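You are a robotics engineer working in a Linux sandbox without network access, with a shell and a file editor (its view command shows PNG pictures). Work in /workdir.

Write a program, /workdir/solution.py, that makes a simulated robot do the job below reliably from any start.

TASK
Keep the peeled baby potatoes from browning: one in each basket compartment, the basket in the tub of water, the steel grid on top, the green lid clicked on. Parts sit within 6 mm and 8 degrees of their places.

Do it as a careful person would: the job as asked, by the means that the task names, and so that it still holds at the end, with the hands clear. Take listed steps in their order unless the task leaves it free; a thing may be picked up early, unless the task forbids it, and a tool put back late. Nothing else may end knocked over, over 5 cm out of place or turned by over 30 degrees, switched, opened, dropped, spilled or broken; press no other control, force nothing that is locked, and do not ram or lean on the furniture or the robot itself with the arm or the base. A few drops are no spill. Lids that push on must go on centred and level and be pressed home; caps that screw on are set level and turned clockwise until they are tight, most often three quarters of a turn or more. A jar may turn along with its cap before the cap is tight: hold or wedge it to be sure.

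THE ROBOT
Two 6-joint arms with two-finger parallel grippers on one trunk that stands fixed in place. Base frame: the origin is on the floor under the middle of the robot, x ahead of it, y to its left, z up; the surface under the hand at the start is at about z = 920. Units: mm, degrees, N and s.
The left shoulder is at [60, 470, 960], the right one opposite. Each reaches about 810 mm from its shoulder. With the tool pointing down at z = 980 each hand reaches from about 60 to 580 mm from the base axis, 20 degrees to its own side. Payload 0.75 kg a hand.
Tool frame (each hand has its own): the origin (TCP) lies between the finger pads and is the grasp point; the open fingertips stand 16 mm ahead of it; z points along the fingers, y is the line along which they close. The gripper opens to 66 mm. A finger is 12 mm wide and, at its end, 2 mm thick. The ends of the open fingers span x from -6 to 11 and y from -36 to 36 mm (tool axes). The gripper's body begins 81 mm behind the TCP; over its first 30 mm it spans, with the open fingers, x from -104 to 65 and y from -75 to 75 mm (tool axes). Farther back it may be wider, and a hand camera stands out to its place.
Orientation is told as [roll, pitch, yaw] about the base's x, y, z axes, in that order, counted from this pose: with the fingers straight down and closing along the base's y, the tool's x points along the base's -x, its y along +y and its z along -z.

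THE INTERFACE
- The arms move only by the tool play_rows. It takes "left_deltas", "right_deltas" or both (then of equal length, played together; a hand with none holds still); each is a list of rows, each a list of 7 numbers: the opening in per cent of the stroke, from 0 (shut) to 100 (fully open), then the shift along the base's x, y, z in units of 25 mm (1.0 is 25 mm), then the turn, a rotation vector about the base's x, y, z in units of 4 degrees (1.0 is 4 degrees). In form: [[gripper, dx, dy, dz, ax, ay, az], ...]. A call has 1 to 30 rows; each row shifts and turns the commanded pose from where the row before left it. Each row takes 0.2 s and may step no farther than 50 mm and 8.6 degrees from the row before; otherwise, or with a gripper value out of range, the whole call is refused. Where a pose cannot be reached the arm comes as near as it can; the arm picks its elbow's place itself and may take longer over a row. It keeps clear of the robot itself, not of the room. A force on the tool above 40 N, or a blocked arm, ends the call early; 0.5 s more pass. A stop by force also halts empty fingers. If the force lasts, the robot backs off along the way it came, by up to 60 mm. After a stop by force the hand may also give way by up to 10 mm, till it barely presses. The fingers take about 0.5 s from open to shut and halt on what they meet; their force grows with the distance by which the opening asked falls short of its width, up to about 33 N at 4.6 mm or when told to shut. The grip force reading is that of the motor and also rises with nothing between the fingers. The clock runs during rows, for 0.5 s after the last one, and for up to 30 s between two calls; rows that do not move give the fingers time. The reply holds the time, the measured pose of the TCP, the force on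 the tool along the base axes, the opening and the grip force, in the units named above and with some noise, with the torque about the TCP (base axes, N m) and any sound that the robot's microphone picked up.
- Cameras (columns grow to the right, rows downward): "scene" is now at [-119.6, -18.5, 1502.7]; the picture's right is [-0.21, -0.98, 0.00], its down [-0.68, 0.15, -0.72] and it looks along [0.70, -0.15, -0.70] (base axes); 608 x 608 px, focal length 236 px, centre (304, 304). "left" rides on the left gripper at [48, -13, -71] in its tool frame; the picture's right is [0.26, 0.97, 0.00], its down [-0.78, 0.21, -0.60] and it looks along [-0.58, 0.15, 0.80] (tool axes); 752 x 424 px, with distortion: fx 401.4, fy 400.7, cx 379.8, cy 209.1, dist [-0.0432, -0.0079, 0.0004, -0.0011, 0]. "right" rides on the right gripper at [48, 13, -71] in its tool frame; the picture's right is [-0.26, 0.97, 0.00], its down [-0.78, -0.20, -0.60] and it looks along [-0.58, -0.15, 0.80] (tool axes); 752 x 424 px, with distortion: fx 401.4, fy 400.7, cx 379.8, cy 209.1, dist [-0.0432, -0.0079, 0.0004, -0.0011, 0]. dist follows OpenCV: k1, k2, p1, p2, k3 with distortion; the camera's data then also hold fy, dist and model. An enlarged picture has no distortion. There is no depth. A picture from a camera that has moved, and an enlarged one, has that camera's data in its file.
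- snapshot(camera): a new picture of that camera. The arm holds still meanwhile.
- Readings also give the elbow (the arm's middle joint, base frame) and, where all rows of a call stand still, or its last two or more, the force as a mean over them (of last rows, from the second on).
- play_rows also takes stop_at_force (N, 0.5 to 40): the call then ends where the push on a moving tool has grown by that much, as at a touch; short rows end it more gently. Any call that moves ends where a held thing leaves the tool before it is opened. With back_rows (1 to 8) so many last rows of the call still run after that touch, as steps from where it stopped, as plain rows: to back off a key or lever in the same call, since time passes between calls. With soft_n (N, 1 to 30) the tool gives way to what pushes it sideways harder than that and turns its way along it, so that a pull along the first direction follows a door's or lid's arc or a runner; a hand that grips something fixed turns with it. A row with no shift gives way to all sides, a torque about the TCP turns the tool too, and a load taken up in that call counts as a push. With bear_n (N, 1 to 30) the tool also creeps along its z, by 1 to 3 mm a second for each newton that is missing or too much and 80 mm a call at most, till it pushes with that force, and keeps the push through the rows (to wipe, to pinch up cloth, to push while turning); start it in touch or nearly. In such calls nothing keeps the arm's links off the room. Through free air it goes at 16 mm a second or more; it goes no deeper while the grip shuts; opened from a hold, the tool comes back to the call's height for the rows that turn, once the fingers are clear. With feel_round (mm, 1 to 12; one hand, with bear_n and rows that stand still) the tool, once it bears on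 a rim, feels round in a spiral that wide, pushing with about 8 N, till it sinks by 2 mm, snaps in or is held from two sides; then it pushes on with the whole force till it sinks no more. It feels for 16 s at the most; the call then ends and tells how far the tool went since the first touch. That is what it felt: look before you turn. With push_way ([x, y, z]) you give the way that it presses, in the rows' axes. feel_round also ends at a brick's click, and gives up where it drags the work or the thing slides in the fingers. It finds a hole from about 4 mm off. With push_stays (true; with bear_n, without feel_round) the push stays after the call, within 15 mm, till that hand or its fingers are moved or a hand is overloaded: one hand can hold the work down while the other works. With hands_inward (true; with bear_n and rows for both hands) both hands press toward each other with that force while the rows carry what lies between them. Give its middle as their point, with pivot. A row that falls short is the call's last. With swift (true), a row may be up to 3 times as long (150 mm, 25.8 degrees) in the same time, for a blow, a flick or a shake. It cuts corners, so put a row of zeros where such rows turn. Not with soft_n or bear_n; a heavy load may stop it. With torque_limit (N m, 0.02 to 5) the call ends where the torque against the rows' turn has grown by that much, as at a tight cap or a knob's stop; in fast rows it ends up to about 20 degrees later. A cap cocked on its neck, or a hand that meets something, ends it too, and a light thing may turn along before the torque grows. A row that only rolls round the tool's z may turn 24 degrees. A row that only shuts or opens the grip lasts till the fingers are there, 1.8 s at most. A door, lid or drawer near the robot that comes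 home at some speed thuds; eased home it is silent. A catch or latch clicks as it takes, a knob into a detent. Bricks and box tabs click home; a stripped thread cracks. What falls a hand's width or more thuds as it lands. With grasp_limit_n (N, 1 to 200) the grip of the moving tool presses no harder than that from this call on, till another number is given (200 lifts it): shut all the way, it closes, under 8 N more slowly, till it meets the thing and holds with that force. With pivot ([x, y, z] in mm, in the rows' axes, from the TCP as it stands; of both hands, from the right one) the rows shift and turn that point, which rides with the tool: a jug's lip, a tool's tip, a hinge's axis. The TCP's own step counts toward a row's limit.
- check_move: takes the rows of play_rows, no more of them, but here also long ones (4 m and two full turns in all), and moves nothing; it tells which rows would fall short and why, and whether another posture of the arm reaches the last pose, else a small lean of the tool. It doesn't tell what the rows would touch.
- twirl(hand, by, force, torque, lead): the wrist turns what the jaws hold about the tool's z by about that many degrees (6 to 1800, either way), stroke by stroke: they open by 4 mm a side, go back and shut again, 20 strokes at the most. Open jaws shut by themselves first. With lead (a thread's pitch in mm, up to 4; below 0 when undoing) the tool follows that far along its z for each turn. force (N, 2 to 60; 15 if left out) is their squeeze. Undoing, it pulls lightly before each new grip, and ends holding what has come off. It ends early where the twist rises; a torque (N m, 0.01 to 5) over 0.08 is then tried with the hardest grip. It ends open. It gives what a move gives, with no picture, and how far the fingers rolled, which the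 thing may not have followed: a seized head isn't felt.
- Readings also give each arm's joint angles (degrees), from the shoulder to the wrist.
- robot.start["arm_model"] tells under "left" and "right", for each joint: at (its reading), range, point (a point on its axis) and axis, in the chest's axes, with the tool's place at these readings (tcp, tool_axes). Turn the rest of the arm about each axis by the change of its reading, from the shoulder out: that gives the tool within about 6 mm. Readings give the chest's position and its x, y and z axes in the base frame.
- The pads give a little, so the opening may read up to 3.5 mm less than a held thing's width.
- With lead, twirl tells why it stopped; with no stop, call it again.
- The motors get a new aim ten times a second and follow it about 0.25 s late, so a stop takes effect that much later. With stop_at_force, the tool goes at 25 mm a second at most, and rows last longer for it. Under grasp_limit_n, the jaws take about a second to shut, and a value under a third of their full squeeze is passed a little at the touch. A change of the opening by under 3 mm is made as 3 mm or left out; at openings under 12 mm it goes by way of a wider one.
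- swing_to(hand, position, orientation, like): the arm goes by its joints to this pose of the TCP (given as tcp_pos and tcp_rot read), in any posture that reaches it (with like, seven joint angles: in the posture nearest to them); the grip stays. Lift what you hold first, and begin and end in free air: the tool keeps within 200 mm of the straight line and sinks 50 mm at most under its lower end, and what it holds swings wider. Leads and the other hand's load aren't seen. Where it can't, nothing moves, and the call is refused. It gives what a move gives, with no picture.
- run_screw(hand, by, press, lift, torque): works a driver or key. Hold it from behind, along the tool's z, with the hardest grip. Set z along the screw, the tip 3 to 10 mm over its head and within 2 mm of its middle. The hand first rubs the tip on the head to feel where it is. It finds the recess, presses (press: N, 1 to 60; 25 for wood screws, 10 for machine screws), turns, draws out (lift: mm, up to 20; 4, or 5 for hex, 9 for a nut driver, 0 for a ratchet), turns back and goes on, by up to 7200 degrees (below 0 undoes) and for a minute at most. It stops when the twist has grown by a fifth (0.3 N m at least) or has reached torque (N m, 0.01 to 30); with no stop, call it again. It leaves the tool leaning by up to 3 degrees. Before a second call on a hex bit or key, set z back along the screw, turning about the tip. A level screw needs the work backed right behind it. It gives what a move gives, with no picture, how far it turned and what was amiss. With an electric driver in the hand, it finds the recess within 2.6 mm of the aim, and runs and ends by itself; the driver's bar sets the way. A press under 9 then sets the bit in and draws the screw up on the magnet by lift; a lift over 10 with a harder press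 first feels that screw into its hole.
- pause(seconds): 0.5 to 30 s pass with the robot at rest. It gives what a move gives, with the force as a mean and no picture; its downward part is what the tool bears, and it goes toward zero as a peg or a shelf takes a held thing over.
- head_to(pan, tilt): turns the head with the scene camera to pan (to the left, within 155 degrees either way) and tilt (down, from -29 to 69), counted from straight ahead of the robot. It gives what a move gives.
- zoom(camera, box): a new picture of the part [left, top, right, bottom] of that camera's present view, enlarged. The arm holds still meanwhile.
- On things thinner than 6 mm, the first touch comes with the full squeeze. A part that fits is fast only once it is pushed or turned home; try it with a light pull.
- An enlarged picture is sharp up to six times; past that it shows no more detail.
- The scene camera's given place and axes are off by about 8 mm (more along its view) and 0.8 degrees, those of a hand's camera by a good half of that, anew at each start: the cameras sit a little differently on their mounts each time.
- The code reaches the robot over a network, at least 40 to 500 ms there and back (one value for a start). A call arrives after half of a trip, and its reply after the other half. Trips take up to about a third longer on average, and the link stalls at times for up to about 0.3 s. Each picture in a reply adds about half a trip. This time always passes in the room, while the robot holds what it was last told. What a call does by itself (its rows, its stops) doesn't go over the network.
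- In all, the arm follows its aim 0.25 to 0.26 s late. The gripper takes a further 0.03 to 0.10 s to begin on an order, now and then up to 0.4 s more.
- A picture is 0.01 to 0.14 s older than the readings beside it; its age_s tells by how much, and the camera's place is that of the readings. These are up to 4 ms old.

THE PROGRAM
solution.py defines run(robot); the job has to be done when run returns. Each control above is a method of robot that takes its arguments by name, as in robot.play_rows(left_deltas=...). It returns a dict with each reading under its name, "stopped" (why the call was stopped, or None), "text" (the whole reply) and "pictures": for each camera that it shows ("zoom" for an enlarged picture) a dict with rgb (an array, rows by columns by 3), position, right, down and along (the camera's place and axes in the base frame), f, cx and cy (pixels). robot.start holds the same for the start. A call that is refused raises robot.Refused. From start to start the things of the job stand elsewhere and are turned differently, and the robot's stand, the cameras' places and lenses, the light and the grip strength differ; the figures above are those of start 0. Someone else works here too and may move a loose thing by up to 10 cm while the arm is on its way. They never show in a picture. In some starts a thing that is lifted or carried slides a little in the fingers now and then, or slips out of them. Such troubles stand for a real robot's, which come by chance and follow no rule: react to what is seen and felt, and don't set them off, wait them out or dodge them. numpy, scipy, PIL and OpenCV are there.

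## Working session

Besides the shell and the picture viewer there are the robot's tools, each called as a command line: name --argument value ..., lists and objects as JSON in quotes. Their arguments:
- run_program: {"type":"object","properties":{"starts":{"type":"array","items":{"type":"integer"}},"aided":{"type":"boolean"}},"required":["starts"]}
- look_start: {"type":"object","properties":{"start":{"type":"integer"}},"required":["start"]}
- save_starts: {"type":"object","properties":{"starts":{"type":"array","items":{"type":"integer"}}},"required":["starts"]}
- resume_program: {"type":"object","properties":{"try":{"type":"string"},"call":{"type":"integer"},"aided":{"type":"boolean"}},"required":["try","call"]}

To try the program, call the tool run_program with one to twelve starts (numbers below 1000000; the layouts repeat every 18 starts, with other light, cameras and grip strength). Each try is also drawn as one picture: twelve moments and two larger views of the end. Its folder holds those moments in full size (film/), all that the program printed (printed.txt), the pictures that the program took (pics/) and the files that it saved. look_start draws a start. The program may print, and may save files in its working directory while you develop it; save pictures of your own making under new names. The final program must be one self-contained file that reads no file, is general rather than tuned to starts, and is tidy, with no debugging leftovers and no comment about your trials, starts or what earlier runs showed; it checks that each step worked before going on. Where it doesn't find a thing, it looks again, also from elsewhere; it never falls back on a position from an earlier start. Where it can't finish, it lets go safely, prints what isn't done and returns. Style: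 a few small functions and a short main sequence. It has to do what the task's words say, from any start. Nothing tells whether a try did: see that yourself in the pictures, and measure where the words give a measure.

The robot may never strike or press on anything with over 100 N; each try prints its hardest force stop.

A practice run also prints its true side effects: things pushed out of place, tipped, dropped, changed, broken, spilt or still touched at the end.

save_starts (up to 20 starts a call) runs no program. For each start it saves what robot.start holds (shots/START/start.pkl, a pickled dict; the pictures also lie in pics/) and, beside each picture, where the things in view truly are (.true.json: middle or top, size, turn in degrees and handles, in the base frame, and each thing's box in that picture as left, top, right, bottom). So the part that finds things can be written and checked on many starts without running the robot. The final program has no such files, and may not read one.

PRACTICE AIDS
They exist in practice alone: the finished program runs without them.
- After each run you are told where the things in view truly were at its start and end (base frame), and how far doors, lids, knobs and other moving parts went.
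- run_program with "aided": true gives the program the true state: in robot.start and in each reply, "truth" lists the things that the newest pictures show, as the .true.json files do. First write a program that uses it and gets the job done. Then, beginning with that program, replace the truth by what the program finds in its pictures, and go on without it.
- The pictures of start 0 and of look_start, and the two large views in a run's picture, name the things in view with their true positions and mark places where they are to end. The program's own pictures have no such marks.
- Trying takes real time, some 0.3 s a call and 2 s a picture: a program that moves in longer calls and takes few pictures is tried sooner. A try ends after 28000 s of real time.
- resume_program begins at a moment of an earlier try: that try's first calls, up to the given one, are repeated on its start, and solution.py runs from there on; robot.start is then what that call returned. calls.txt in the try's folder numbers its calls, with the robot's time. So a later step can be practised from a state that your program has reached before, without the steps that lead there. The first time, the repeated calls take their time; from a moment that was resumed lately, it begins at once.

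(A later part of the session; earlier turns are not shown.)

View /workdir/tmp/m.png

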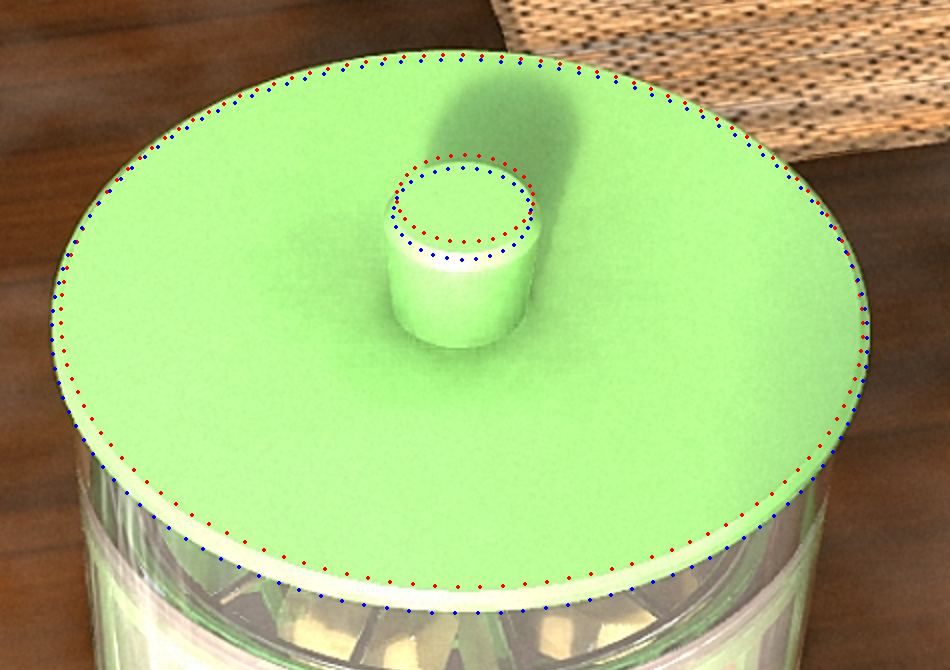

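```bash
cd /workdir && ls && wc -l src/*.py && cat src/a_geom.py src/b_vision.py
```

```text
build.sh
check.py
dev.py
ed.py
kin0.py
lib0.py
lib1.py
lib2.py
lint.py
mkresume.py
mont.py
pick.py
pics
replay.py
runs
shots
solution.py
src
start0
t1.py
t10.py
t11.py
t12.py
t13.py
t14.py
t15.py
t16.py
t17.py
t18.py
t19.py
t2.py
t20.py
t21.py
t22.py
t23.py
t24.py
t25.py
t26.py
t27.py
t28.py
t29.py
t3.py
t30.py
t31.py
t32.py
t33.py
t34.py
t35.py
t36.py
t37.py
t38.py
t39.py
t4.py
t40.py
t41.py
t42.py
t43.py
t44.py
t45.py
t46.py
t47.py
t48.py
t5.py
t6.py
t7.py
t8.py
t9.py
tmp
vis0.py
  157 src/a_geom.py
  266 src/b_vision.py
  139 src/c_arm.py
  241 src/d_cell.py
  176 src/e_plan.py
  287 src/f_job.py
   38 src/g_main.py
   86 src/z_debug.py
 1390 total
"""Puts a potato in each compartment of the basket, the basket in the tub, the grid on it and the lid on top.

The parts are found by fitting their shapes to the pictures, and the arms are calibrated against them.
Every step is repeated from a fresh look until it sees its work done. Units: mm, degrees, N.
"""
from collections import namedtuple
from contextlib import suppress
from itertools import chain

import cv2
import numpy as np
from scipy.optimize import least_squares
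from scipy.spatial.transform import Rotation

UP = np.array([0.0, 0.0, 1.0])
TABLE = 920.0


class Trouble(Exception):
    """A step did not work; the caller looks again and retries."""


# ---------------------------------------------------------------- poses

def frame(place=(0, 0, 0), axes=np.eye(3)):
    place, axes = np.asarray(place, float), np.asarray(axes, float)
    pose = np.zeros(np.broadcast_shapes(place.shape[:-1], axes.shape[:-2]) + (4, 4))
    pose[..., :3, :3], pose[..., :3, 3], pose[..., 3, 3] = axes, place, 1
    return pose


def spin(vector):
    return Rotation.from_rotvec(vector, degrees=True).as_matrix()


def about(axis, angle):
    """Rotation matrices about the base axis number 0, 1 or 2."""
    c, s = np.cos(np.radians(angle)), np.sin(np.radians(angle))
    axes = np.zeros(np.shape(angle) + (3, 3))
    i, j = (axis + 1) % 3, (axis + 2) % 3
    axes[..., axis, axis] = 1
    axes[..., i, i], axes[..., i, j], axes[..., j, i], axes[..., j, j] = c, -s, s, c
    return axes


def apply(pose, points):
    """Points (n, 3) carried by one pose or by a stack of poses."""
    return points @ pose[..., :3, :3].swapaxes(-1, -2) + (pose[..., None, :3, 3] if pose.ndim > 2 else pose[:3, 3])


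def nudge(pose, step):
    """The pose shifted by step[:3] and turned about its own origin by step[3:]."""
    return frame(pose[:3, 3] + step[:3], spin(step[3:]) @ pose[:3, :3])


def shifted(pose, shift):
    return frame(pose[..., :3, 3] + shift, pose[..., :3, :3])


def gap(a, b):
    """The step that takes pose b to pose a."""
    turn = Rotation.from_matrix(a[..., :3, :3] @ b[..., :3, :3].swapaxes(-1, -2))
    return np.concatenate([a[..., :3, 3] - b[..., :3, 3], turn.as_rotvec(degrees=True)], -1)


def norm(vector):
    return np.linalg.norm(vector, axis=-1)


def heading(vector):
    return np.degrees(np.arctan2(vector[..., 1], vector[..., 0]))


def tilt(pose):
    return np.degrees(np.arccos(np.clip(pose[2, 2], -1, 1)))


def combinations(*ranges):
    return np.stack(np.meshgrid(*ranges, indexing="ij"), -1).reshape(-1, len(ranges)).astype(float)


inverse = np.linalg.inv


# ---------------------------------------------------------------- arm geometry

SHOULDER = {"left": np.array([60.0, 470.0, 960.0]), "right": np.array([60.0, -470.0, 960.0])}
UPPER_ARM, FOREARM, HAND, ELBOW_CRANK = 305.9, 300.0, 200.0, 11.25
JOINT_LOW = np.array([-100, -60, 28, -120, 15, -170.0])
JOINT_HIGH = np.array([100, 65, 150, 120, 120, 170.0])
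DOWN = np.diag([-1.0, 1.0, -1.0])


def tool_axes(bearing, lean, roll=0.0, sideways=0.0):
    """Fingers leaning from straight down toward a bearing; roll 180 puts the camera on top."""
    return about(2, bearing) @ about(1, -np.asarray(lean)) @ about(0, sideways) @ about(2, roll) @ DOWN


def links(side, q):
    """Elbow, wrist, forearm axes and tool pose at joint angles q."""
    base = about(2, q[..., 0])
    elbow = SHOULDER[side] + UPPER_ARM * (base @ about(1, q[..., 1] + ELBOW_CRANK))[..., 2]
    forearm = base @ about(1, q[..., 1] + q[..., 2]) @ about(2, q[..., 3])
    wrist = elbow + FOREARM * forearm[..., 2]
    axes = forearm @ about(1, q[..., 4]) @ about(2, q[..., 5])
    return elbow, wrist, forearm, frame(wrist + HAND * axes[..., 2], axes)


def forward(side, q):
    return links(side, q)[3]


def joints(side, pose):
    """Joint angles for tool poses; out of reach, the elbow comes out straight."""
    wrist = pose[..., :3, 3] - HAND * pose[..., :3, 2] - SHOULDER[side]
    reach = norm(wrist)
    bend = np.arccos(np.clip((reach ** 2 - UPPER_ARM ** 2 - FOREARM ** 2) / (2 * UPPER_ARM * FOREARM), -1, 1))
    pitch = np.arccos(wrist[..., 2] / reach) - np.arctan2(FOREARM * np.sin(bend), UPPER_ARM + FOREARM * np.cos(bend))
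    m = (about(2, heading(wrist)) @ about(1, np.degrees(pitch + bend))).swapaxes(-1, -2) @ pose[..., :3, :3]
    q = np.degrees(np.stack([np.arctan2(wrist[..., 1], wrist[..., 0]), pitch, bend,
                             np.arctan2(m[..., 1, 2], m[..., 0, 2]), np.arccos(np.clip(m[..., 2, 2], -1, 1)),
                             np.arctan2(m[..., 2, 1], -m[..., 2, 0])], -1))
    return q + [0, -ELBOW_CRANK, ELBOW_CRANK, 0, 0, 0]


def joint_margin(q):
    return np.minimum(q - JOINT_LOW, JOINT_HIGH - q).min(-1)


def gravity_load(side, q):
    """Rough torque of the arm's own weight on each joint (N m)."""
    elbow, wrist, forearm, tool = links(side, q)
    shoulder, pitch_axis = SHOULDER[side], about(2, q[..., 0])[..., 1]
    hand = wrist + 85 * tool[..., :3, 2] - 17 * tool[..., :3, 0]

    def torque(pivot, axis, masses):
        return sum((np.cross(place - pivot, -9.81e-3 * mass * UP) * axis).sum(-1) for mass, place in masses)

    masses = [(0.8, 0.3 * shoulder + 0.7 * elbow), (0.75, 0.45 * elbow + 0.55 * wrist), (0.8, hand)]
    return np.stack([0 * q[..., 0], torque(shoulder, pitch_axis, masses), torque(elbow, pitch_axis, masses[1:]),
                     torque(wrist, forearm[..., 2], masses[2:]), torque(wrist, forearm[..., 1], masses[2:]),
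                     torque(wrist, tool[..., :3, 2], masses[2:])], -1)


def hand_pieces(opening):
    """Convex pieces of the hand as points in the tool frame: fingers, rail, camera, bracket, housing, wrist."""
    def box(xs, ys, zs):
        points = combinations(*(np.linspace(a, b, 2 + int((b - a) / 14)) for a, b in (xs, ys, zs)))
        return points[((points == points.min(0)) | (points == points.max(0))).sum(1) > 1]

    finger = np.array([[x, opening / 2 + y, 16 - back] for back in (0, 6, 12, 18, 24, 31, 39, 48, 58, 70, 83)
                       for x in (-5.5 - 0.13 * back, 5.5 + 0.22 * back) for y in (0.1 * back, 2 + 0.44 * min(back, 70))])
    rail = box((-36, 36), (-75, 75), (-111, -81))
    rail[:, 0] *= np.interp(abs(rail[:, 1]), (25, 75), (1, 0.6))
    return [finger, finger * [1, -1, 1], rail, box((40, 65), (-26, 26), (-98, -66)),
            box((-80, -36), (-24, 24), (-160, -118)), box((-114, -72), (-24, 24), (-135, -93)),
            box((-36, 36), (-42, 42), (-230, -111))]


# ---------------------------------------------------------------- pictures

def picture_pose(picture):
    axes = np.column_stack([picture[name] for name in ("right", "down", "along")])
    return frame(picture["position"], Rotation.from_matrix(axes).as_matrix())


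class View:
    """A picture, with the best known pose of the camera that took it."""

    def __init__(self, picture, pose):
        self.pose, self.told = pose, picture_pose(picture)
        self.focal = np.array([picture["f"], picture.get("fy", picture["f"])])
        self.centre = np.array([picture["cx"], picture["cy"]]) - 0.5
        self.dist = np.array(picture.get("dist", np.zeros(5)), float)
        self.clear = np.pad(np.ones(np.subtract(picture["rgb"].shape[:2], 8), np.uint8), 4)
        red, green, blue = np.moveaxis(picture["rgb"].astype(np.float32), 2, 0)
        self.channels = {"green": np.maximum(green - red, -10), "steel": blue / 2, "dark": -red - green, "lit": green / 2,
                         "pale": np.minimum(red, green), "yellow": np.minimum(red, green) - blue}

    def project(self, points):
        local = (points - self.pose[:3, 3]) @ self.pose[:3, :3]
        x, y = np.moveaxis(local[..., :2] / np.maximum(local[..., 2:], 1), -1, 0)
        k1, k2, p1, p2, k3 = self.dist
        r = np.minimum(x * x + y * y, 2)
        return np.stack([x * k + 2 * p1 * x * y + p2 * (r + 2 * x * x),
                         y * k + p1 * (r + 2 * y * y) + 2 * p2 * x * y], -1) * self.focal + self.centre

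    def scale(self, points):
        """Pixels to the millimetre at these points."""
        return self.focal[0] / np.maximum((points - self.pose[:3, 3]) @ self.pose[:3, 2], 1)

    def hide(self, corners):
        """Marks the part of the picture that a convex body covers, unless it is the camera's own housing."""
        local = apply(inverse(self.pose), corners)
        ahead = corners[local[:, 2] > 12]
        if len(ahead) > 2 and norm(local.mean(0)) > 38:
            cv2.fillConvexPoly(self.clear, cv2.convexHull(self.project(ahead).clip(-4e3, 4e3).astype(np.int32)), 0)

    def shows(self, pixels):
        x, y = np.moveaxis(np.clip(pixels, 0, np.subtract(self.clear.shape[::-1], 1)).astype(int), -1, 0)
        return self.clear[y, x] > 0

    def blurred(self, channel, blur):
        key = channel, round(max(blur, 0.7), 1)
        if key not in self.channels:
            self.channels[key] = cv2.GaussianBlur(self.channels[channel], (0, 0), key[1])
        return self.channels[key]


def sample(image, pixels):
    return cv2.remap(image, pixels.astype(np.float32), None, cv2.INTER_CUBIC, borderMode=cv2.BORDER_REPLICATE)


# ---------------------------------------------------------------- shapes of the parts (origin: middle of the underside)

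def circle(radius, height, count):
    return about(2, np.linspace(0, 360, count, endpoint=False))[..., 0] * radius + height * UP


def ring(radii, heights, channel, count=120, solid=False):
    """A ring that stands out in a channel; of a solid disc only the outer edge does."""
    corners = np.stack([circle(r, z, count) for r in radii for z in heights], 1)
    return Band(corners, np.cross(UP, circle(1, 0, count)), channel, solid)


def dividers():
    along = np.repeat(circle(1, 0, 4), 16, 0)
    middle = along * np.tile(np.linspace(12, 66, 16), 4)[:, None] + BASKET_RIM * UP
    return Band(np.stack([middle + np.cross(along, UP) * half for half in (-1.5, 1.5)], 1), along, "lit", False)


def post_outline():
    """The tip of the basket's post, which stands clear of water and grid, as seen from the side of its negative x."""
    ends, sides = circle(7, 0, 30), combinations((0,), (-7, 7), range(78, 84))
    ends[:, 2] = np.where(ends[:, 0] > 0, 84, 77)
    return Band(np.r_[ends, sides][:, None], np.r_[np.cross(UP, ends), -sides[:, 1:2] * UP] / 7, "green", True)


Band = namedtuple("Band", "corners tangents channel solid")
Shape = namedtuple("Shape", "bands least_match height tubes grip_height grip_width", defaults=[None] * 4)
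BASKET_RIM, BASKET_FLOOR, BOARD = 49.6, 4.0, 8.0
SEATS = {"basket": 6.0, "grid": 6.0 + BASKET_RIM, "lid": 93.0}
SHAPES = {
    "basket": Shape([ring((69, 73), (44.6, BASKET_RIM), "green"), ring((68.8, 72.8), (0.5, 5.6), "green"), dividers(),
                     *[ring((r - 2, r + 2), (0.5, BASKET_FLOOR), "green", 60) for r in (24, 40, 56)],
                     ring((5.2,), (86,), "lit", 20, True)], 0.22, 86, [(-99, 73, 50), (-99, 7, 86)], 74, 14),
    "grid": Shape([ring((66.1, 68.7), (2.3, 3), "steel"), ring((38.1, 40.7), (2.3, 3), "steel", 60),
                   ring((9.1, 12.7), (28,), "steel", 30)], 0.3, 28, [(-99, 69, 3), (-99, 13, 28)], 19, 26),
    "tub": Shape([ring((78.3, 81.2), (100,), "dark"), ring((78.4,), (59.8,), "steel", 120, True),
                  ring((78.4,), (4,), "steel", 120, True)], 0.2, 100, [(78, 82, 100)]),
    "rim": Shape([ring((78.3, 81.2), (100,), "dark")], 0.25),
    "post": Shape([post_outline()], 0.25),
    "lid": Shape([ring((85,), (8, 10), "green", 120, True), ring((14,), (36,), "lit", 30, True)],
                 0.4, 36, [(-99, 85, 11), (-99, 16, 36)], 25, 32),
}
POTATO = np.array([25.0, 19.0, 17.0])


# ---------------------------------------------------------------- finding round parts

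def likely_places(view, bands, places, count):
    """The few of these places at which a level part best explains the picture."""
    score = np.zeros(len(places))
    blur = 1.5 * view.scale(places.mean(0))
    for band in bands[:2]:
        middle = band.corners.mean(1)[::len(band.corners) // 30]
        outward = middle * [1, 1, 0] / norm(middle[:, :2])[:, None]
        for part in np.array_split(np.arange(len(places)), len(places) // 10000 + 1):
            pixels = [view.project(places[part, None] + middle + outward * step) for step in (-6, 0, 6)]
            inner, on, outer = (sample(view.blurred(band.channel, blur), p) for p in pixels)
            contrast = inner - outer if band.solid else on - np.maximum(inner, outer)
            score[part] += (np.clip(contrast, -2, 8) * view.shows(pixels[1])).mean(1)
    found = []
    for _ in range(count):
        found.append((score.max(), places[score.argmax()]))
        score[norm((places - found[-1][1])[:, :2]) < 25] = -np.inf
    return found


def places_round(centre, reach, lifts=(0,)):
    across = [np.arange(-r, r + 1, 3.0) for r in np.broadcast_to(reach, 2)]
    return centre + np.stack(np.meshgrid(*across, lifts), -1).reshape(-1, 3)


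def band_offsets(view, band, pose, reach):
    """How far each piece of a band lies from where the pose puts it: points, normals, pixels, weights."""
    corners = apply(pose, band.corners)
    points, pixels = corners.mean(1), view.project(corners)
    middle = pixels.mean(1)
    way = view.project(points + band.tangents @ pose[:3, :3].T) - view.project(points)
    normal = way[:, ::-1] * [1, -1] / (norm(way)[:, None] + 1e-9)
    sides = np.einsum("nkj,nj->nk", pixels - middle[:, None], normal)
    step = max(0.5, reach / 16)
    shifts, half = np.arange(-reach, reach + step / 2, step), max(1, step)

    def level(offset):
        across = normal[:, None] * (offset[:, None] + shifts)[..., None]
        return sample(view.blurred(band.channel, step), middle[:, None] + across)

    rise = level(sides.min(1) + half) - level(sides.min(1) - half)
    fall = level(sides.max(1) - half) - level(sides.max(1) + half)
    score = rise if band.solid else 0.6 * np.minimum(rise, fall) + 0.2 * (rise + fall)
    peaks = (score[:, 1:-1] >= score[:, :-2]) & (score[:, 1:-1] >= score[:, 2:])
    strength = score[:, 1:-1] * peaks
    best = (strength * (1 - 0.4 * (shifts[1:-1] / reach) ** 2)).argmax(1)
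    before, at, after = (score[np.arange(len(best)), best + k] for k in range(3))
    offset = shifts[best + 1] + step * np.clip((before - after) / np.minimum(before - 2 * at + after, -1e-6) / 2, -1, 1)
    weight = np.clip((strength[np.arange(len(best)), best] - 4) / 8, 0, 1)
    return points, normal, offset, weight * view.shows(middle), view.shows(middle)


def refine(view, name, guess, spread, reach=6.0):
    """Fits a part's pose to its edges. Spread is the guess's uncertainty, reach the search width in mm."""
    pose, bands = guess, SHAPES[name].bands
    prior = np.diag(np.array([*spread[:5], spread[5] if name == "basket" else 1e-3], float) ** -2)
    for width in np.geomspace(max(reach * view.scale(guess[:3, 3]), 4), 3, 6):
        points, normal, offset, weight, seen = map(np.concatenate, zip(*[band_offsets(view, b, pose, width) for b in bands]))
        local, pixels = apply(inverse(pose), points), view.project(points)
        moved = np.stack([view.project(apply(nudge(pose, small), local)) for small in np.eye(6) / 100])
        slope = 100 * ((moved - pixels) * normal).sum(2).T
        step = np.zeros(6)
        for tolerance in np.geomspace(width, max(0.5, width / 6), 8):
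            trust = weight / (1 + ((offset - slope @ step) / tolerance) ** 2) ** 2 / max(tolerance, 1) ** 2
            information = slope.T @ (trust[:, None] * slope)
            step = np.linalg.solve(information + prior, slope.T @ (trust * offset) - prior @ gap(pose, guess))
        pose = nudge(pose, step)
    bell = np.exp(-(offset - slope @ step) ** 2 / 6.5)
    agreement = np.minimum(2 * weight, 1) * (2 * bell ** 4 - bell)
    return Sighting(view, pose, information, agreement.sum() / max(seen.sum(), 0.35 * len(seen)))


Sighting = namedtuple("Sighting", "view pose information match")
ON_TABLE, ANYHOW = [20, 20, 0.5, 0.2, 0.2, 5], [20, 20, 20, 6, 6, 5]


def sight(view, name, guess, spread, reach=0, lifts=(0,), strictness=1.0):
    """Fits a part at a guess and within reach of it; None if the picture does not bear it out."""
    shape = SHAPES[name]
    starts = [guess[:3, 3]]
    if reach:
        starts += [place for _, place in likely_places(view, shape.bands, places_round(guess[:3, 3], reach, lifts), 2)]
    best = max((refine(view, name, frame(place, guess[:3, :3]), spread) for place in starts), key=lambda s: s.match)
    return best if best.match > strictness * shape.least_match else None


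def any_turn(sighting):
    """The basket's sighting, with the turn of its dividers found afresh."""
    turned = (nudge(sighting.pose, [0, 0, 0, 0, 0, turn]) for turn in range(-40, 50, 10))
    return max((refine(sighting.view, "basket", pose, ANYHOW, 3) for pose in turned), key=lambda s: s.match)


def scatter(name, sighting):
    """Covariance of a sighted pose."""
    floor = np.array([0.4, 0.4, 0.4, 0.15, 0.15, 0.4 if name == "basket" else 1e3])
    information = sighting.information if name == "basket" else np.pad(sighting.information[:5, :5], (0, 1))
    return 4 * inverse(information + 1e-5 * np.eye(6)) + np.diag(floor ** 2)


def whitener(covariance):
    return np.linalg.cholesky(inverse(covariance)).T


# ---------------------------------------------------------------- finding potatoes

Potato = namedtuple("Potato", "pose eye match")


def potato_outlines(view, poses, size):
    """Points round the outline of a potato at each pose, shrunk or enlarged by size."""
    body = poses[:, :3, :3] * POTATO
    eye = np.linalg.solve(body, (view.pose[:3, 3] - poses[:, :3, 3])[..., None])[..., 0]
    across = np.cross(eye, [1, 0.1, 0])
    axes = np.stack([across, np.cross(eye, across), eye], 1)
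    return poses[:, None, :3, 3] + size * circle(1, 0, 32) @ (axes / norm(axes)[..., None]) @ body.swapaxes(1, 2)


def potato_match(view, poses, contrast):
    """The share of each outline along which the inside is paler or yellower than the outside by this contrast."""
    inner, outer = (view.project(potato_outlines(view, poses, size)) for size in (0.88, 1.14))
    pale, yellow = (view.blurred(name, 0.7 * view.scale(poses[0, :3, 3])) for name in ("pale", "yellow"))
    rise = np.maximum(sample(pale, inner) - sample(pale, outer), 1.5 * (sample(yellow, inner) - sample(yellow, outer)))
    seen = view.shows(outer)
    return (np.tanh(rise.clip(0) / contrast) * seen).sum(1) / np.maximum(seen.sum(1), 27)


def potato_coloured(view, places, least_pale):
    """Whether the picture round each place is pale all over and yellow in parts."""
    spots = view.project(places[:, None] + np.r_[circle(7, 0, 6), circle(14, 0, 12)])
    pale, yellow = (sample(view.blurred(name, 1), spots) for name in ("pale", "yellow"))
    return ((pale > least_pale).mean(1) > 0.9) & ((yellow > 15).mean(1) > 0.1)


def fit_potato(view, place):
    pose = frame(place)
    for step, turns in ((2.5, range(0, 180, 20)), (0.8, range(-12, 13, 4))):
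        steps = combinations(range(-3, 4), range(-3, 4), (0,), turns)
        poses = frame(pose[:3, 3] + step * steps[:, :3], about(2, steps[:, 3]) @ pose[:3, :3])
        pose = poses[potato_match(view, poses, 80).argmax()]
    return Potato(pose, view.pose[:3, 3], potato_match(view, pose[None], 30)[0])


def find_potatoes(view, places, least_match, least_pale):
    """The lying potatoes that the view shows at these places, the clearest first."""
    found = []
    places = places[view.shows(view.project(places))]
    places = places[potato_coloured(view, places, least_pale)] if len(places) else places
    if len(places):
        scores = np.max([potato_match(view, frame(places, about(2, turn)), 30) for turn in range(0, 180, 30)], 0)
        while scores.max() > least_match - 0.15:
            found.append(fit_potato(view, places[scores.argmax()]))
            scores[norm(places - places[scores.argmax()]) < 32] = 0
    return [potato for potato in found if potato.match > least_match]


def crossing(place, potatoes):
    """The point near a place at which the lines of sight to one potato meet."""
    weight, total = np.eye(3) / 8, place / 8
    for potato in potatoes:
        sight_line = potato.pose[:3, 3] - potato.eye
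        across = np.eye(3) - np.outer(sight_line, sight_line) / (sight_line @ sight_line)
        weight, total = weight + across, total + across @ potato.pose[:3, 3]
    return np.linalg.solve(weight, total)
```

```bash
cd /workdir && cat src/c_arm.py src/d_cell.py
```

```text
# ---------------------------------------------------------------- one arm

ROW_UNITS = np.array([25, 25, 25, 4, 4, 4])
FULL_OPENING = 66.0
JOINT_STIFFNESS = np.array([240, 240, 240, 60, 60, 60.0])  # N m a radian
SAG, FRICTION = 0.16, 0.1  # degrees by which a joint trails its aim, for each N m of load
# Joint offsets, joint give under load, camera mount, shift of the shoulder.
ERROR_SPREAD = np.r_[[2.5] * 6, 1e-3, 0.15, 0.3, 1, 1, 1, [5] * 3, [0.5] * 3, 12, 12]


def size(miss):
    """How much a step matters: most of all its sideways shift and its tilt."""
    return max(norm(miss[:3] * [1, 1, 0.5]), norm(miss[3:] * [1.2, 1.2, 0.5]))


class Arm:
    """An arm, with a model of how its true pose differs from its readings."""

    def __init__(self, robot, side):
        self.robot, self.side = robot, side
        self.errors, self.opening, self.heard = np.zeros(len(ERROR_SPREAD)), FULL_OPENING, ""
        self.load, self.held, self.taken_from, self.mishaps = None, None, None, []
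        self.mount = inverse(self.note(robot.start)) @ picture_pose(robot.start["pictures"][side])
        self.restart(self.q, astray=True)

    def restart(self, aim, astray):
        """Aim is what the motors were told, goal where the joints are meant to be, trim a running correction."""
        self.aim, self.goal, self.trim, self.way, self.astray = aim, self.q, np.zeros(6), np.zeros(6), astray

    def note(self, reply):
        turn = Rotation.from_euler("xyz", reply[self.side + "_tcp_rot"], degrees=True).as_matrix()
        told = frame(reply[self.side + "_tcp_pos"], turn @ DOWN)
        self.q = joints(self.side, told)
        self.width, self.posture = reply[self.side + "_width"], reply[self.side + "_joint angles"]
        return told

    def joint_errors(self, q, errors):
        return errors[:6] + errors[6:12] * gravity_load(self.side, q)

    def pose_at(self, q, errors=None):
        errors = self.errors if errors is None else errors
        return shifted(forward(self.side, q + self.joint_errors(q, errors)), [*errors[18:], 0])

    def joints_for(self, pose):
        q = joints(self.side, shifted(pose, [*-self.errors[18:], 0]))
        return q - self.joint_errors(q - self.joint_errors(q, self.errors), self.errors)

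    def camera_pose(self, told, errors=None):
        errors = self.errors if errors is None else errors
        return self.pose_at(joints(self.side, told @ inverse(self.mount)), errors) @ nudge(self.mount, errors[12:18])

    @property
    def pose(self):
        return self.pose_at(self.q)

    def play(self, aims, rest=0, **options):
        """Moves the aim through these joint angles, a row or more for each."""
        poses = forward(self.side, np.array([self.aim, *aims]))
        steps = []
        for step in gap(poses[1:], poses[:-1]):
            count = 1 + int(max(norm(step[:3]) / 40, norm(step[3:]) / 8))
            steps += [step / count] * count
        rows = [[100 * self.opening / FULL_OPENING, *map(float, step / ROW_UNITS)] for step in steps + [np.zeros(6)] * rest]
        for first in range(0, len(rows), 30):
            reply = self.robot.play_rows(**{self.side + "_deltas": rows[first:first + 30]}, **options)
            self.note(reply)
            self.heard += reply["text"]
            if reply["stopped"] or first + 30 >= len(rows) and abs(self.q - aims[-1]).max() > 14:
                self.restart(self.q, astray=True)
                raise Trouble(f"the {self.side} arm stopped: {reply['stopped'] or 'it fell short'}")
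        self.aim = aims[-1]

    def reset_aim(self, place):
        """The motors' aim is unknown at first and after a stop; this sets it to a place nearby, fingers down."""
        self.note(self.robot.swing_to(hand=self.side, position=place.tolist(), orientation=[0, 0, 0], like=self.posture))
        self.restart(joints(self.side, frame(place, DOWN)), astray=False)

    def grip(self, opening, **options):
        self.opening = float(np.clip(opening, 0, FULL_OPENING))
        self.play([self.aim], 2, **options)

    def follow(self, path, rest):
        """Runs through joint angles, with the aim leading each joint by its sag and friction."""
        aims, self.goal = [], path[-1]
        for last, q in zip([self.q, *path], path):
            self.way, load = np.where(abs(q - last) > 0.04, np.sign(q - last), self.way), gravity_load(self.side, q)
            aims.append(q + self.trim + FRICTION * abs(load) * self.way - SAG * load)
        self.play(aims, rest)

    def steer(self, pose, rows=1):
        """One step to a pose that also makes up for most of the last step's miss."""
        self.trim = np.clip(self.trim + 0.7 * (self.goal - self.q), -6, 6)
        self.follow(np.linspace(self.q, self.joints_for(pose), rows + 1)[1:], 1)

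    def settle(self, pose, tolerance=1.0):
        """Creeps onto a pose unless something is in the way; tells the distance that is left."""
        left, stuck = norm(gap(pose, self.pose)[:3]), 0
        for _ in range(8):
            if size(gap(pose, self.pose)) < tolerance or stuck == 2:
                break
            self.steer(pose)
            before, left = left, norm(gap(pose, self.pose)[:3])
            stuck = stuck + 1 if left > 4 and abs(before - left) < 0.7 else 0
        return left

    def relax(self):
        """Takes away whatever push the corrections have built up."""
        self.trim, self.way = np.zeros(6), np.zeros(6)
        self.follow([self.q], 1)

    def glide(self, pose, stride=12.0):
        """A straight line in short corrected steps."""
        start = self.pose
        way = gap(pose, start)
        count = 1 + int(max(norm(way[:3]), 2.5 * norm(way[3:])) / stride)
        for k in range(1, count + 1):
            point = nudge(start, way * k / count)
            self.steer(point, 1 + int(stride / 15))
            if norm(gap(point, self.pose)[:3]) > 12 + stride / 2:
                raise Trouble(f"the {self.side} hand met something")

    def open_by(self, more):
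        """Opens the fingers; where walls stop them, which would lift the basket, it does so higher up."""
        opening = min(self.width + more, FULL_OPENING)
        self.relax()
        for _ in range(6):
            self.grip(opening)
            if self.width > opening - 1.3:
                return
            self.grip(self.width - 3)
            self.glide(shifted(self.pose, 4 * UP))

    def press(self, force):
        """Leads each joint by just what makes the tool push straight down with this force."""
        slope = (self.pose_at(self.q + np.eye(6) / 100)[:, 2, 3] - self.pose[2, 3]) * 100
        lead = -force * np.degrees(slope) / 1000 / JOINT_STIFFNESS
        self.play(list(np.linspace(self.aim, self.q + np.degrees(lead), 4)[1:]), 2)


# ---------------------------------------------------------------- the workplace as seen

TILES = [(np.array([440.0, y, TABLE]), 330) for y in (200, -300)]
PARKED = {side: frame([300, 1.1 * SHOULDER[side][1], TABLE + 240], DOWN) for side in SHOULDER}


class Cell:
    """The robot's arms and cameras, and where the parts were last seen."""

    def __init__(self, robot):
        self.robot, self.failures = robot, (Trouble, robot.Refused, np.linalg.LinAlgError)
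        self.arms = {side: Arm(robot, side) for side in SHOULDER}
        self.scene_picture, self.scene_error = robot.start["pictures"]["scene"], np.eye(4)
        self.parts, self.potatoes, self.missed, self.pressed = {}, [], [], False

    def view(self, picture, pose):
        view = View(picture, pose)
        for arm in self.arms.values():
            for piece in hand_pieces(arm.width):
                view.hide(apply(arm.pose, piece))
        return view

    def zoom(self, point, reach):
        """The scene camera's enlarged picture of the place round a point."""
        pose = self.scene_error @ picture_pose(self.scene_picture)
        scene = View(self.scene_picture, pose)
        size, half = np.array(scene.clear.shape[::-1]), min(reach * scene.scale(point), 200)
        middle = np.clip(scene.project(point), half + 1, size - half - 1)
        picture = self.robot.zoom(camera="scene", box=np.r_[middle - half, middle + half].tolist())["pictures"]["zoom"]
        return self.view(picture, self.scene_error @ picture_pose(picture))

    def snapshot(self, arm):
        picture = self.robot.snapshot(camera=arm.side)["pictures"][arm.side]
        return self.view(picture, arm.camera_pose(picture_pose(picture)))

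    def place_of(self, name):
        return self.parts[name][:3, 3]


def upright(pose, height):
    return frame([*pose[:2, 3], height], about(2, heading(pose[:, 0])))


def scene_tiles(cell):
    return [cell.zoom(*tile) for tile in TILES]


def hand_views(cell):
    """Pictures of the table from above, beginning with the places that the scene camera sees worst."""
    middle = cell.parts.get("tub", frame([440, -80, TABLE]))[:3, 3]
    for x, y in combinations((120, -70), (0, 190, -190, 380, -380)):
        point = middle + [x, y, 0]
        arm = min(cell.arms.values(), key=lambda arm: norm(point - SHOULDER[arm.side]))
        pose = viewpoint(arm, point, 320, 0, 25, 180, 165)
        if pose is not None:
            park(cell, but=arm)
            swing(cell, arm, pose)
            yield cell.snapshot(arm)


def search_table(cell, name, tiles, taken=()):
    """Looks over the whole table for a part, then closely at the likeliest places, then with the hands' cameras."""
    places = places_round(np.array([450, -80, TABLE]), (260, 620))
    for other in taken:
        places = places[norm((places - cell.place_of(other))[:, :2]) > 110]

    def likely(view, count):
        shown = places[view.shows(view.project(places))]
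        return likely_places(view, SHAPES[name].bands, shown, count) if len(shown) else []

    ranked = sorted((found for view in tiles for found in likely(view, 3)), key=lambda found: -found[0])
    for view, place in chain(((cell.zoom(place + 40 * UP, 125), place) for _, place in ranked[:4]),
                             ((view, place) for view in hand_views(cell) for _, place in likely(view, 2))):
        sighting = sight(view, name, frame(place), ANYHOW, 24, (-15, 0, 15))
        if sighting:
            return any_turn(sighting) if name == "basket" else sighting
    raise Trouble(f"the {name} is not to be seen")


def level_scene_camera(cell, sightings):
    """Corrects the scene camera's height and tilt so that the parts stand level on the table."""
    eye = frame(cell.scene_picture["position"])

    def correction(x):
        return nudge(eye, np.r_[0, 0, x, 0]) @ inverse(eye)

    def misfit(x):
        poses = {name: correction(x) @ sighting.pose for name, sighting in sightings.items()}
        return np.concatenate([whitener(scatter(name, sightings[name])[2:5, 2:5])
                               @ [pose[2, 3] - TABLE, *np.degrees([-pose[1, 2], pose[0, 2]])]
                               for name, pose in poses.items()] + [x / [10, 1, 1]])

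    change = correction(least_squares(misfit, np.zeros(3), loss="soft_l1").x)
    cell.scene_error = change @ cell.scene_error
    for name, sighting in sightings.items():
        sighting.view.pose = change @ sighting.view.pose
        cell.parts[name] = refine(sighting.view, name, upright(change @ sighting.pose, TABLE), ON_TABLE).pose


def survey(cell):
    tiles, sightings = scene_tiles(cell), {}
    for name in ("grid", "basket", "lid", "tub"):
        sightings[name] = search_table(cell, name, tiles, list(sightings))
        cell.parts[name] = sightings[name].pose
    level_scene_camera(cell, sightings)


def look_again(cell, name):
    """Brings a part's pose up to date with the scene camera; tells how far it has moved."""
    guess, model = cell.parts[name], "rim" if name == "tub" else name
    view = cell.zoom(guess[:3, 3] + 40 * UP, 125)
    for arm in cell.arms.values():
        view.hide(apply(arm.pose, load_points(arm)))
    falls = np.arange(0, min(TABLE - guess[2, 3], 0) - 4, -8)
    sighting = sight(view, model, guess, ON_TABLE if name == "tub" else ANYHOW, 30, falls)
    if not sighting:
        if any(arm.load is not None for arm in cell.arms.values()):
            raise Trouble(f"the {name} is not where it was")
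        park(cell)
        sighting = search_table(cell, model, scene_tiles(cell))
    pose = any_turn(sighting).pose if name == "basket" else sighting.pose
    if name == "tub" or tilt(pose) < 1 and abs(pose[2, 3] - TABLE) < 4:
        pose = refine(sighting.view, model, upright(pose, TABLE), ON_TABLE).pose
    cell.parts[name] = pose
    return norm(pose[:3, 3] - guess[:3, 3])


# ---------------------------------------------------------------- keeping clear

def obstacles(cell, but=None):
    """Upright tubes (x, y, inner radius, outer radius, top) round everything that is known."""
    tubes = []
    for name, pose in cell.parts.items():
        if name != but:
            tubes += [(*pose[:2, 3], inner, outer, pose[2, 3] + top) for inner, outer, top in SHAPES[name].tubes]
    return tubes + [(*(potato.pose[:2, 3] + end * potato.pose[:2, 0]), -99, 18, potato.pose[2, 3] + 18)
                    for potato in cell.potatoes for end in (-7, 7) if potato is not but]


def clearance(points, tubes, far_side):
    """Least distance of points (..., n, 3) from the tubes, the table and whatever stands beyond far_side."""
    x, y, z = np.moveaxis(points, -1, 0).astype(np.float32, order="C")
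    least = np.minimum(z - TABLE - 2, np.maximum(np.asarray(far_side)[..., None] - x, z - TABLE - 160))
    for cx, cy, inner, outer, top in np.float32(tubes):
        r = np.sqrt((x - cx) ** 2 + (y - cy) ** 2)
        least = np.minimum(least, np.maximum(np.maximum(r - outer, inner - r), z - top))
    return least.min(-1)


def hand_points(opening):
    return np.concatenate(hand_pieces(opening))


def load_points(arm):
    """Points round what the hand holds, in the tool frame."""
    if arm.load is None:
        return np.zeros((0, 3))
    if isinstance(arm.load, Potato):
        return apply(arm.held, np.r_[circle(1, 0, 12), [UP, -UP]] * POTATO)
    _, radius, top = SHAPES[arm.load].tubes[0]
    return apply(arm.held, np.r_[circle(radius, 0, 24), circle(radius, top, 24)])


def swing(cell, arm, goal):
    """By the joints to a pose in free air, rising on the way as far as the things below require."""
    start, end = arm.q, arm.joints_for(goal)
    count = 3 + int(max(abs((end - start) / [4, 3, 4, 7, 6, 7]).max(), norm(goal[:3, 3] - arm.pose[:3, 3]) / 20))
    share = (1 - np.cos(np.linspace(0, np.pi, count + 1)))[:, None] / 4 + np.linspace(0, 0.5, count + 1)[:, None]
    arch = np.sqrt(np.sin(np.pi * share).clip(0)) * [0, -1, 0, 0, 0, 0]
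    paths = start + (end - start) * share + np.arange(0, 26, 2)[:, None, None] * arch
    points = apply(arm.pose_at(paths), np.r_[hand_points(arm.opening), load_points(arm)])
    tubes = [(x, y, -99, outer, top) for x, y, _, outer, top in obstacles(cell)]
    room = clearance(points, tubes, max(cell.parts.get("tub", frame())[0, 3], min(goal[0, 3], arm.pose[0, 3]) - 80) + 170)
    wanted = np.minimum(30, np.minimum(room[0, 0] + 150 * share[:, 0], room[0, -1] + 150 * (1 - share[:, 0])) - 1)
    arm.trim = np.zeros(6)
    arm.follow(paths[np.minimum(room - wanted, 0).min(1).argmax(), 1:], 2)


def park(cell, but=None):
    for arm in cell.arms.values():
        if arm is not but and norm(gap(PARKED[arm.side], arm.pose)[:3]) > 50:
            swing(cell, arm, PARKED[arm.side])
        if arm is not but and arm.astray:
            arm.reset_aim(PARKED[arm.side][:3, 3])


# ---------------------------------------------------------------- calibrating the arms

def viewpoint(arm, point, distance, turn, lean, roll, height=135):
    """A reachable pose, high above the table, from which the hand's camera looks at a point."""
    bearing = heading(point - SHOULDER[arm.side]) + turn
    for more_lean, farther in combinations(range(0, 50, 5), (0, 40)):
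        axes = tool_axes(bearing, lean + more_lean, roll)
        camera = frame(axes=axes) @ arm.mount
        pose = frame(point - (distance + farther) * camera[:3, 2] - camera[:3, 3], axes)
        if joint_margin(arm.joints_for(pose)) > 2 and apply(pose, hand_points(FULL_OPENING))[:, 2].min() > TABLE + height:
            return pose
    return None


TOURS = {"left": [("basket", 280, 0, 5, -90), ("basket", 280, 0, 0, 0), ("basket", 280, 0, 10, 90),
                  ("basket", 280, -20, 25, 180), ("grid", 280, -20, 45, 180), ("grid", 300, 0, 20, 110)],
         "right": [("lid", 300, 0, 5, -90), ("lid", 280, 0, 0, 0), ("lid", 300, 0, 10, 90),
                   ("lid", 280, 20, 25, 180), ("tub", 300, 20, 45, 180), ("grid", 320, -20, 55, 180)]}


def fit_errors(cell, arm, sightings):
    weighted = [(cell.parts[name], sighting, whitener(scatter(name, sighting))) for name, sighting in sightings]

    def misfit(errors):
        misses = [weight @ gap(seen.view.pose @ inverse(arm.camera_pose(seen.view.told, errors)) @ pose, seen.pose)
                  for pose, seen, weight in weighted]
        return np.concatenate(misses + [errors / ERROR_SPREAD])

    result = least_squares(misfit, arm.errors, loss="cauchy", f_scale=3, x_scale=ERROR_SPREAD)
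    arm.errors = result.x
    return int(np.sum(norm(result.fun[:-len(ERROR_SPREAD)].reshape(-1, 6)) < 4))


def calibrate(cell, arm):
    """Looks at the parts from several sides to learn where the hand and its camera truly are."""
    for _ in range(3):
        sightings, agreeing, arm.errors = [], 0, 0 * arm.errors
        for target, *angles in TOURS[arm.side]:
            pose = viewpoint(arm, cell.place_of(target) + SHAPES[target].height / 2 * UP, *angles)
            if pose is None:
                continue
            swing(cell, arm, pose)
            view = cell.snapshot(arm)
            for name, guess in cell.parts.items():
                rim = apply(guess, SHAPES[name].bands[0].corners.mean(1))
                if view.shows(view.project(rim)).mean() > 0.55 and norm(guess[:3, 3] - view.pose[:3, 3]) < 450:
                    sightings += [(name, seen) for seen in [sight(view, name, guess, ANYHOW, 60, (-20, 0, 20))] if seen]
            agreeing = fit_errors(cell, arm, sightings)
        park(cell)
        moves = [look_again(cell, name) for name in sorted({name for name, _ in sightings})]
        if agreeing >= 5 and max(moves) < 2:
            return
    raise Trouble(f"the {arm.side} arm could not be calibrated")
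```

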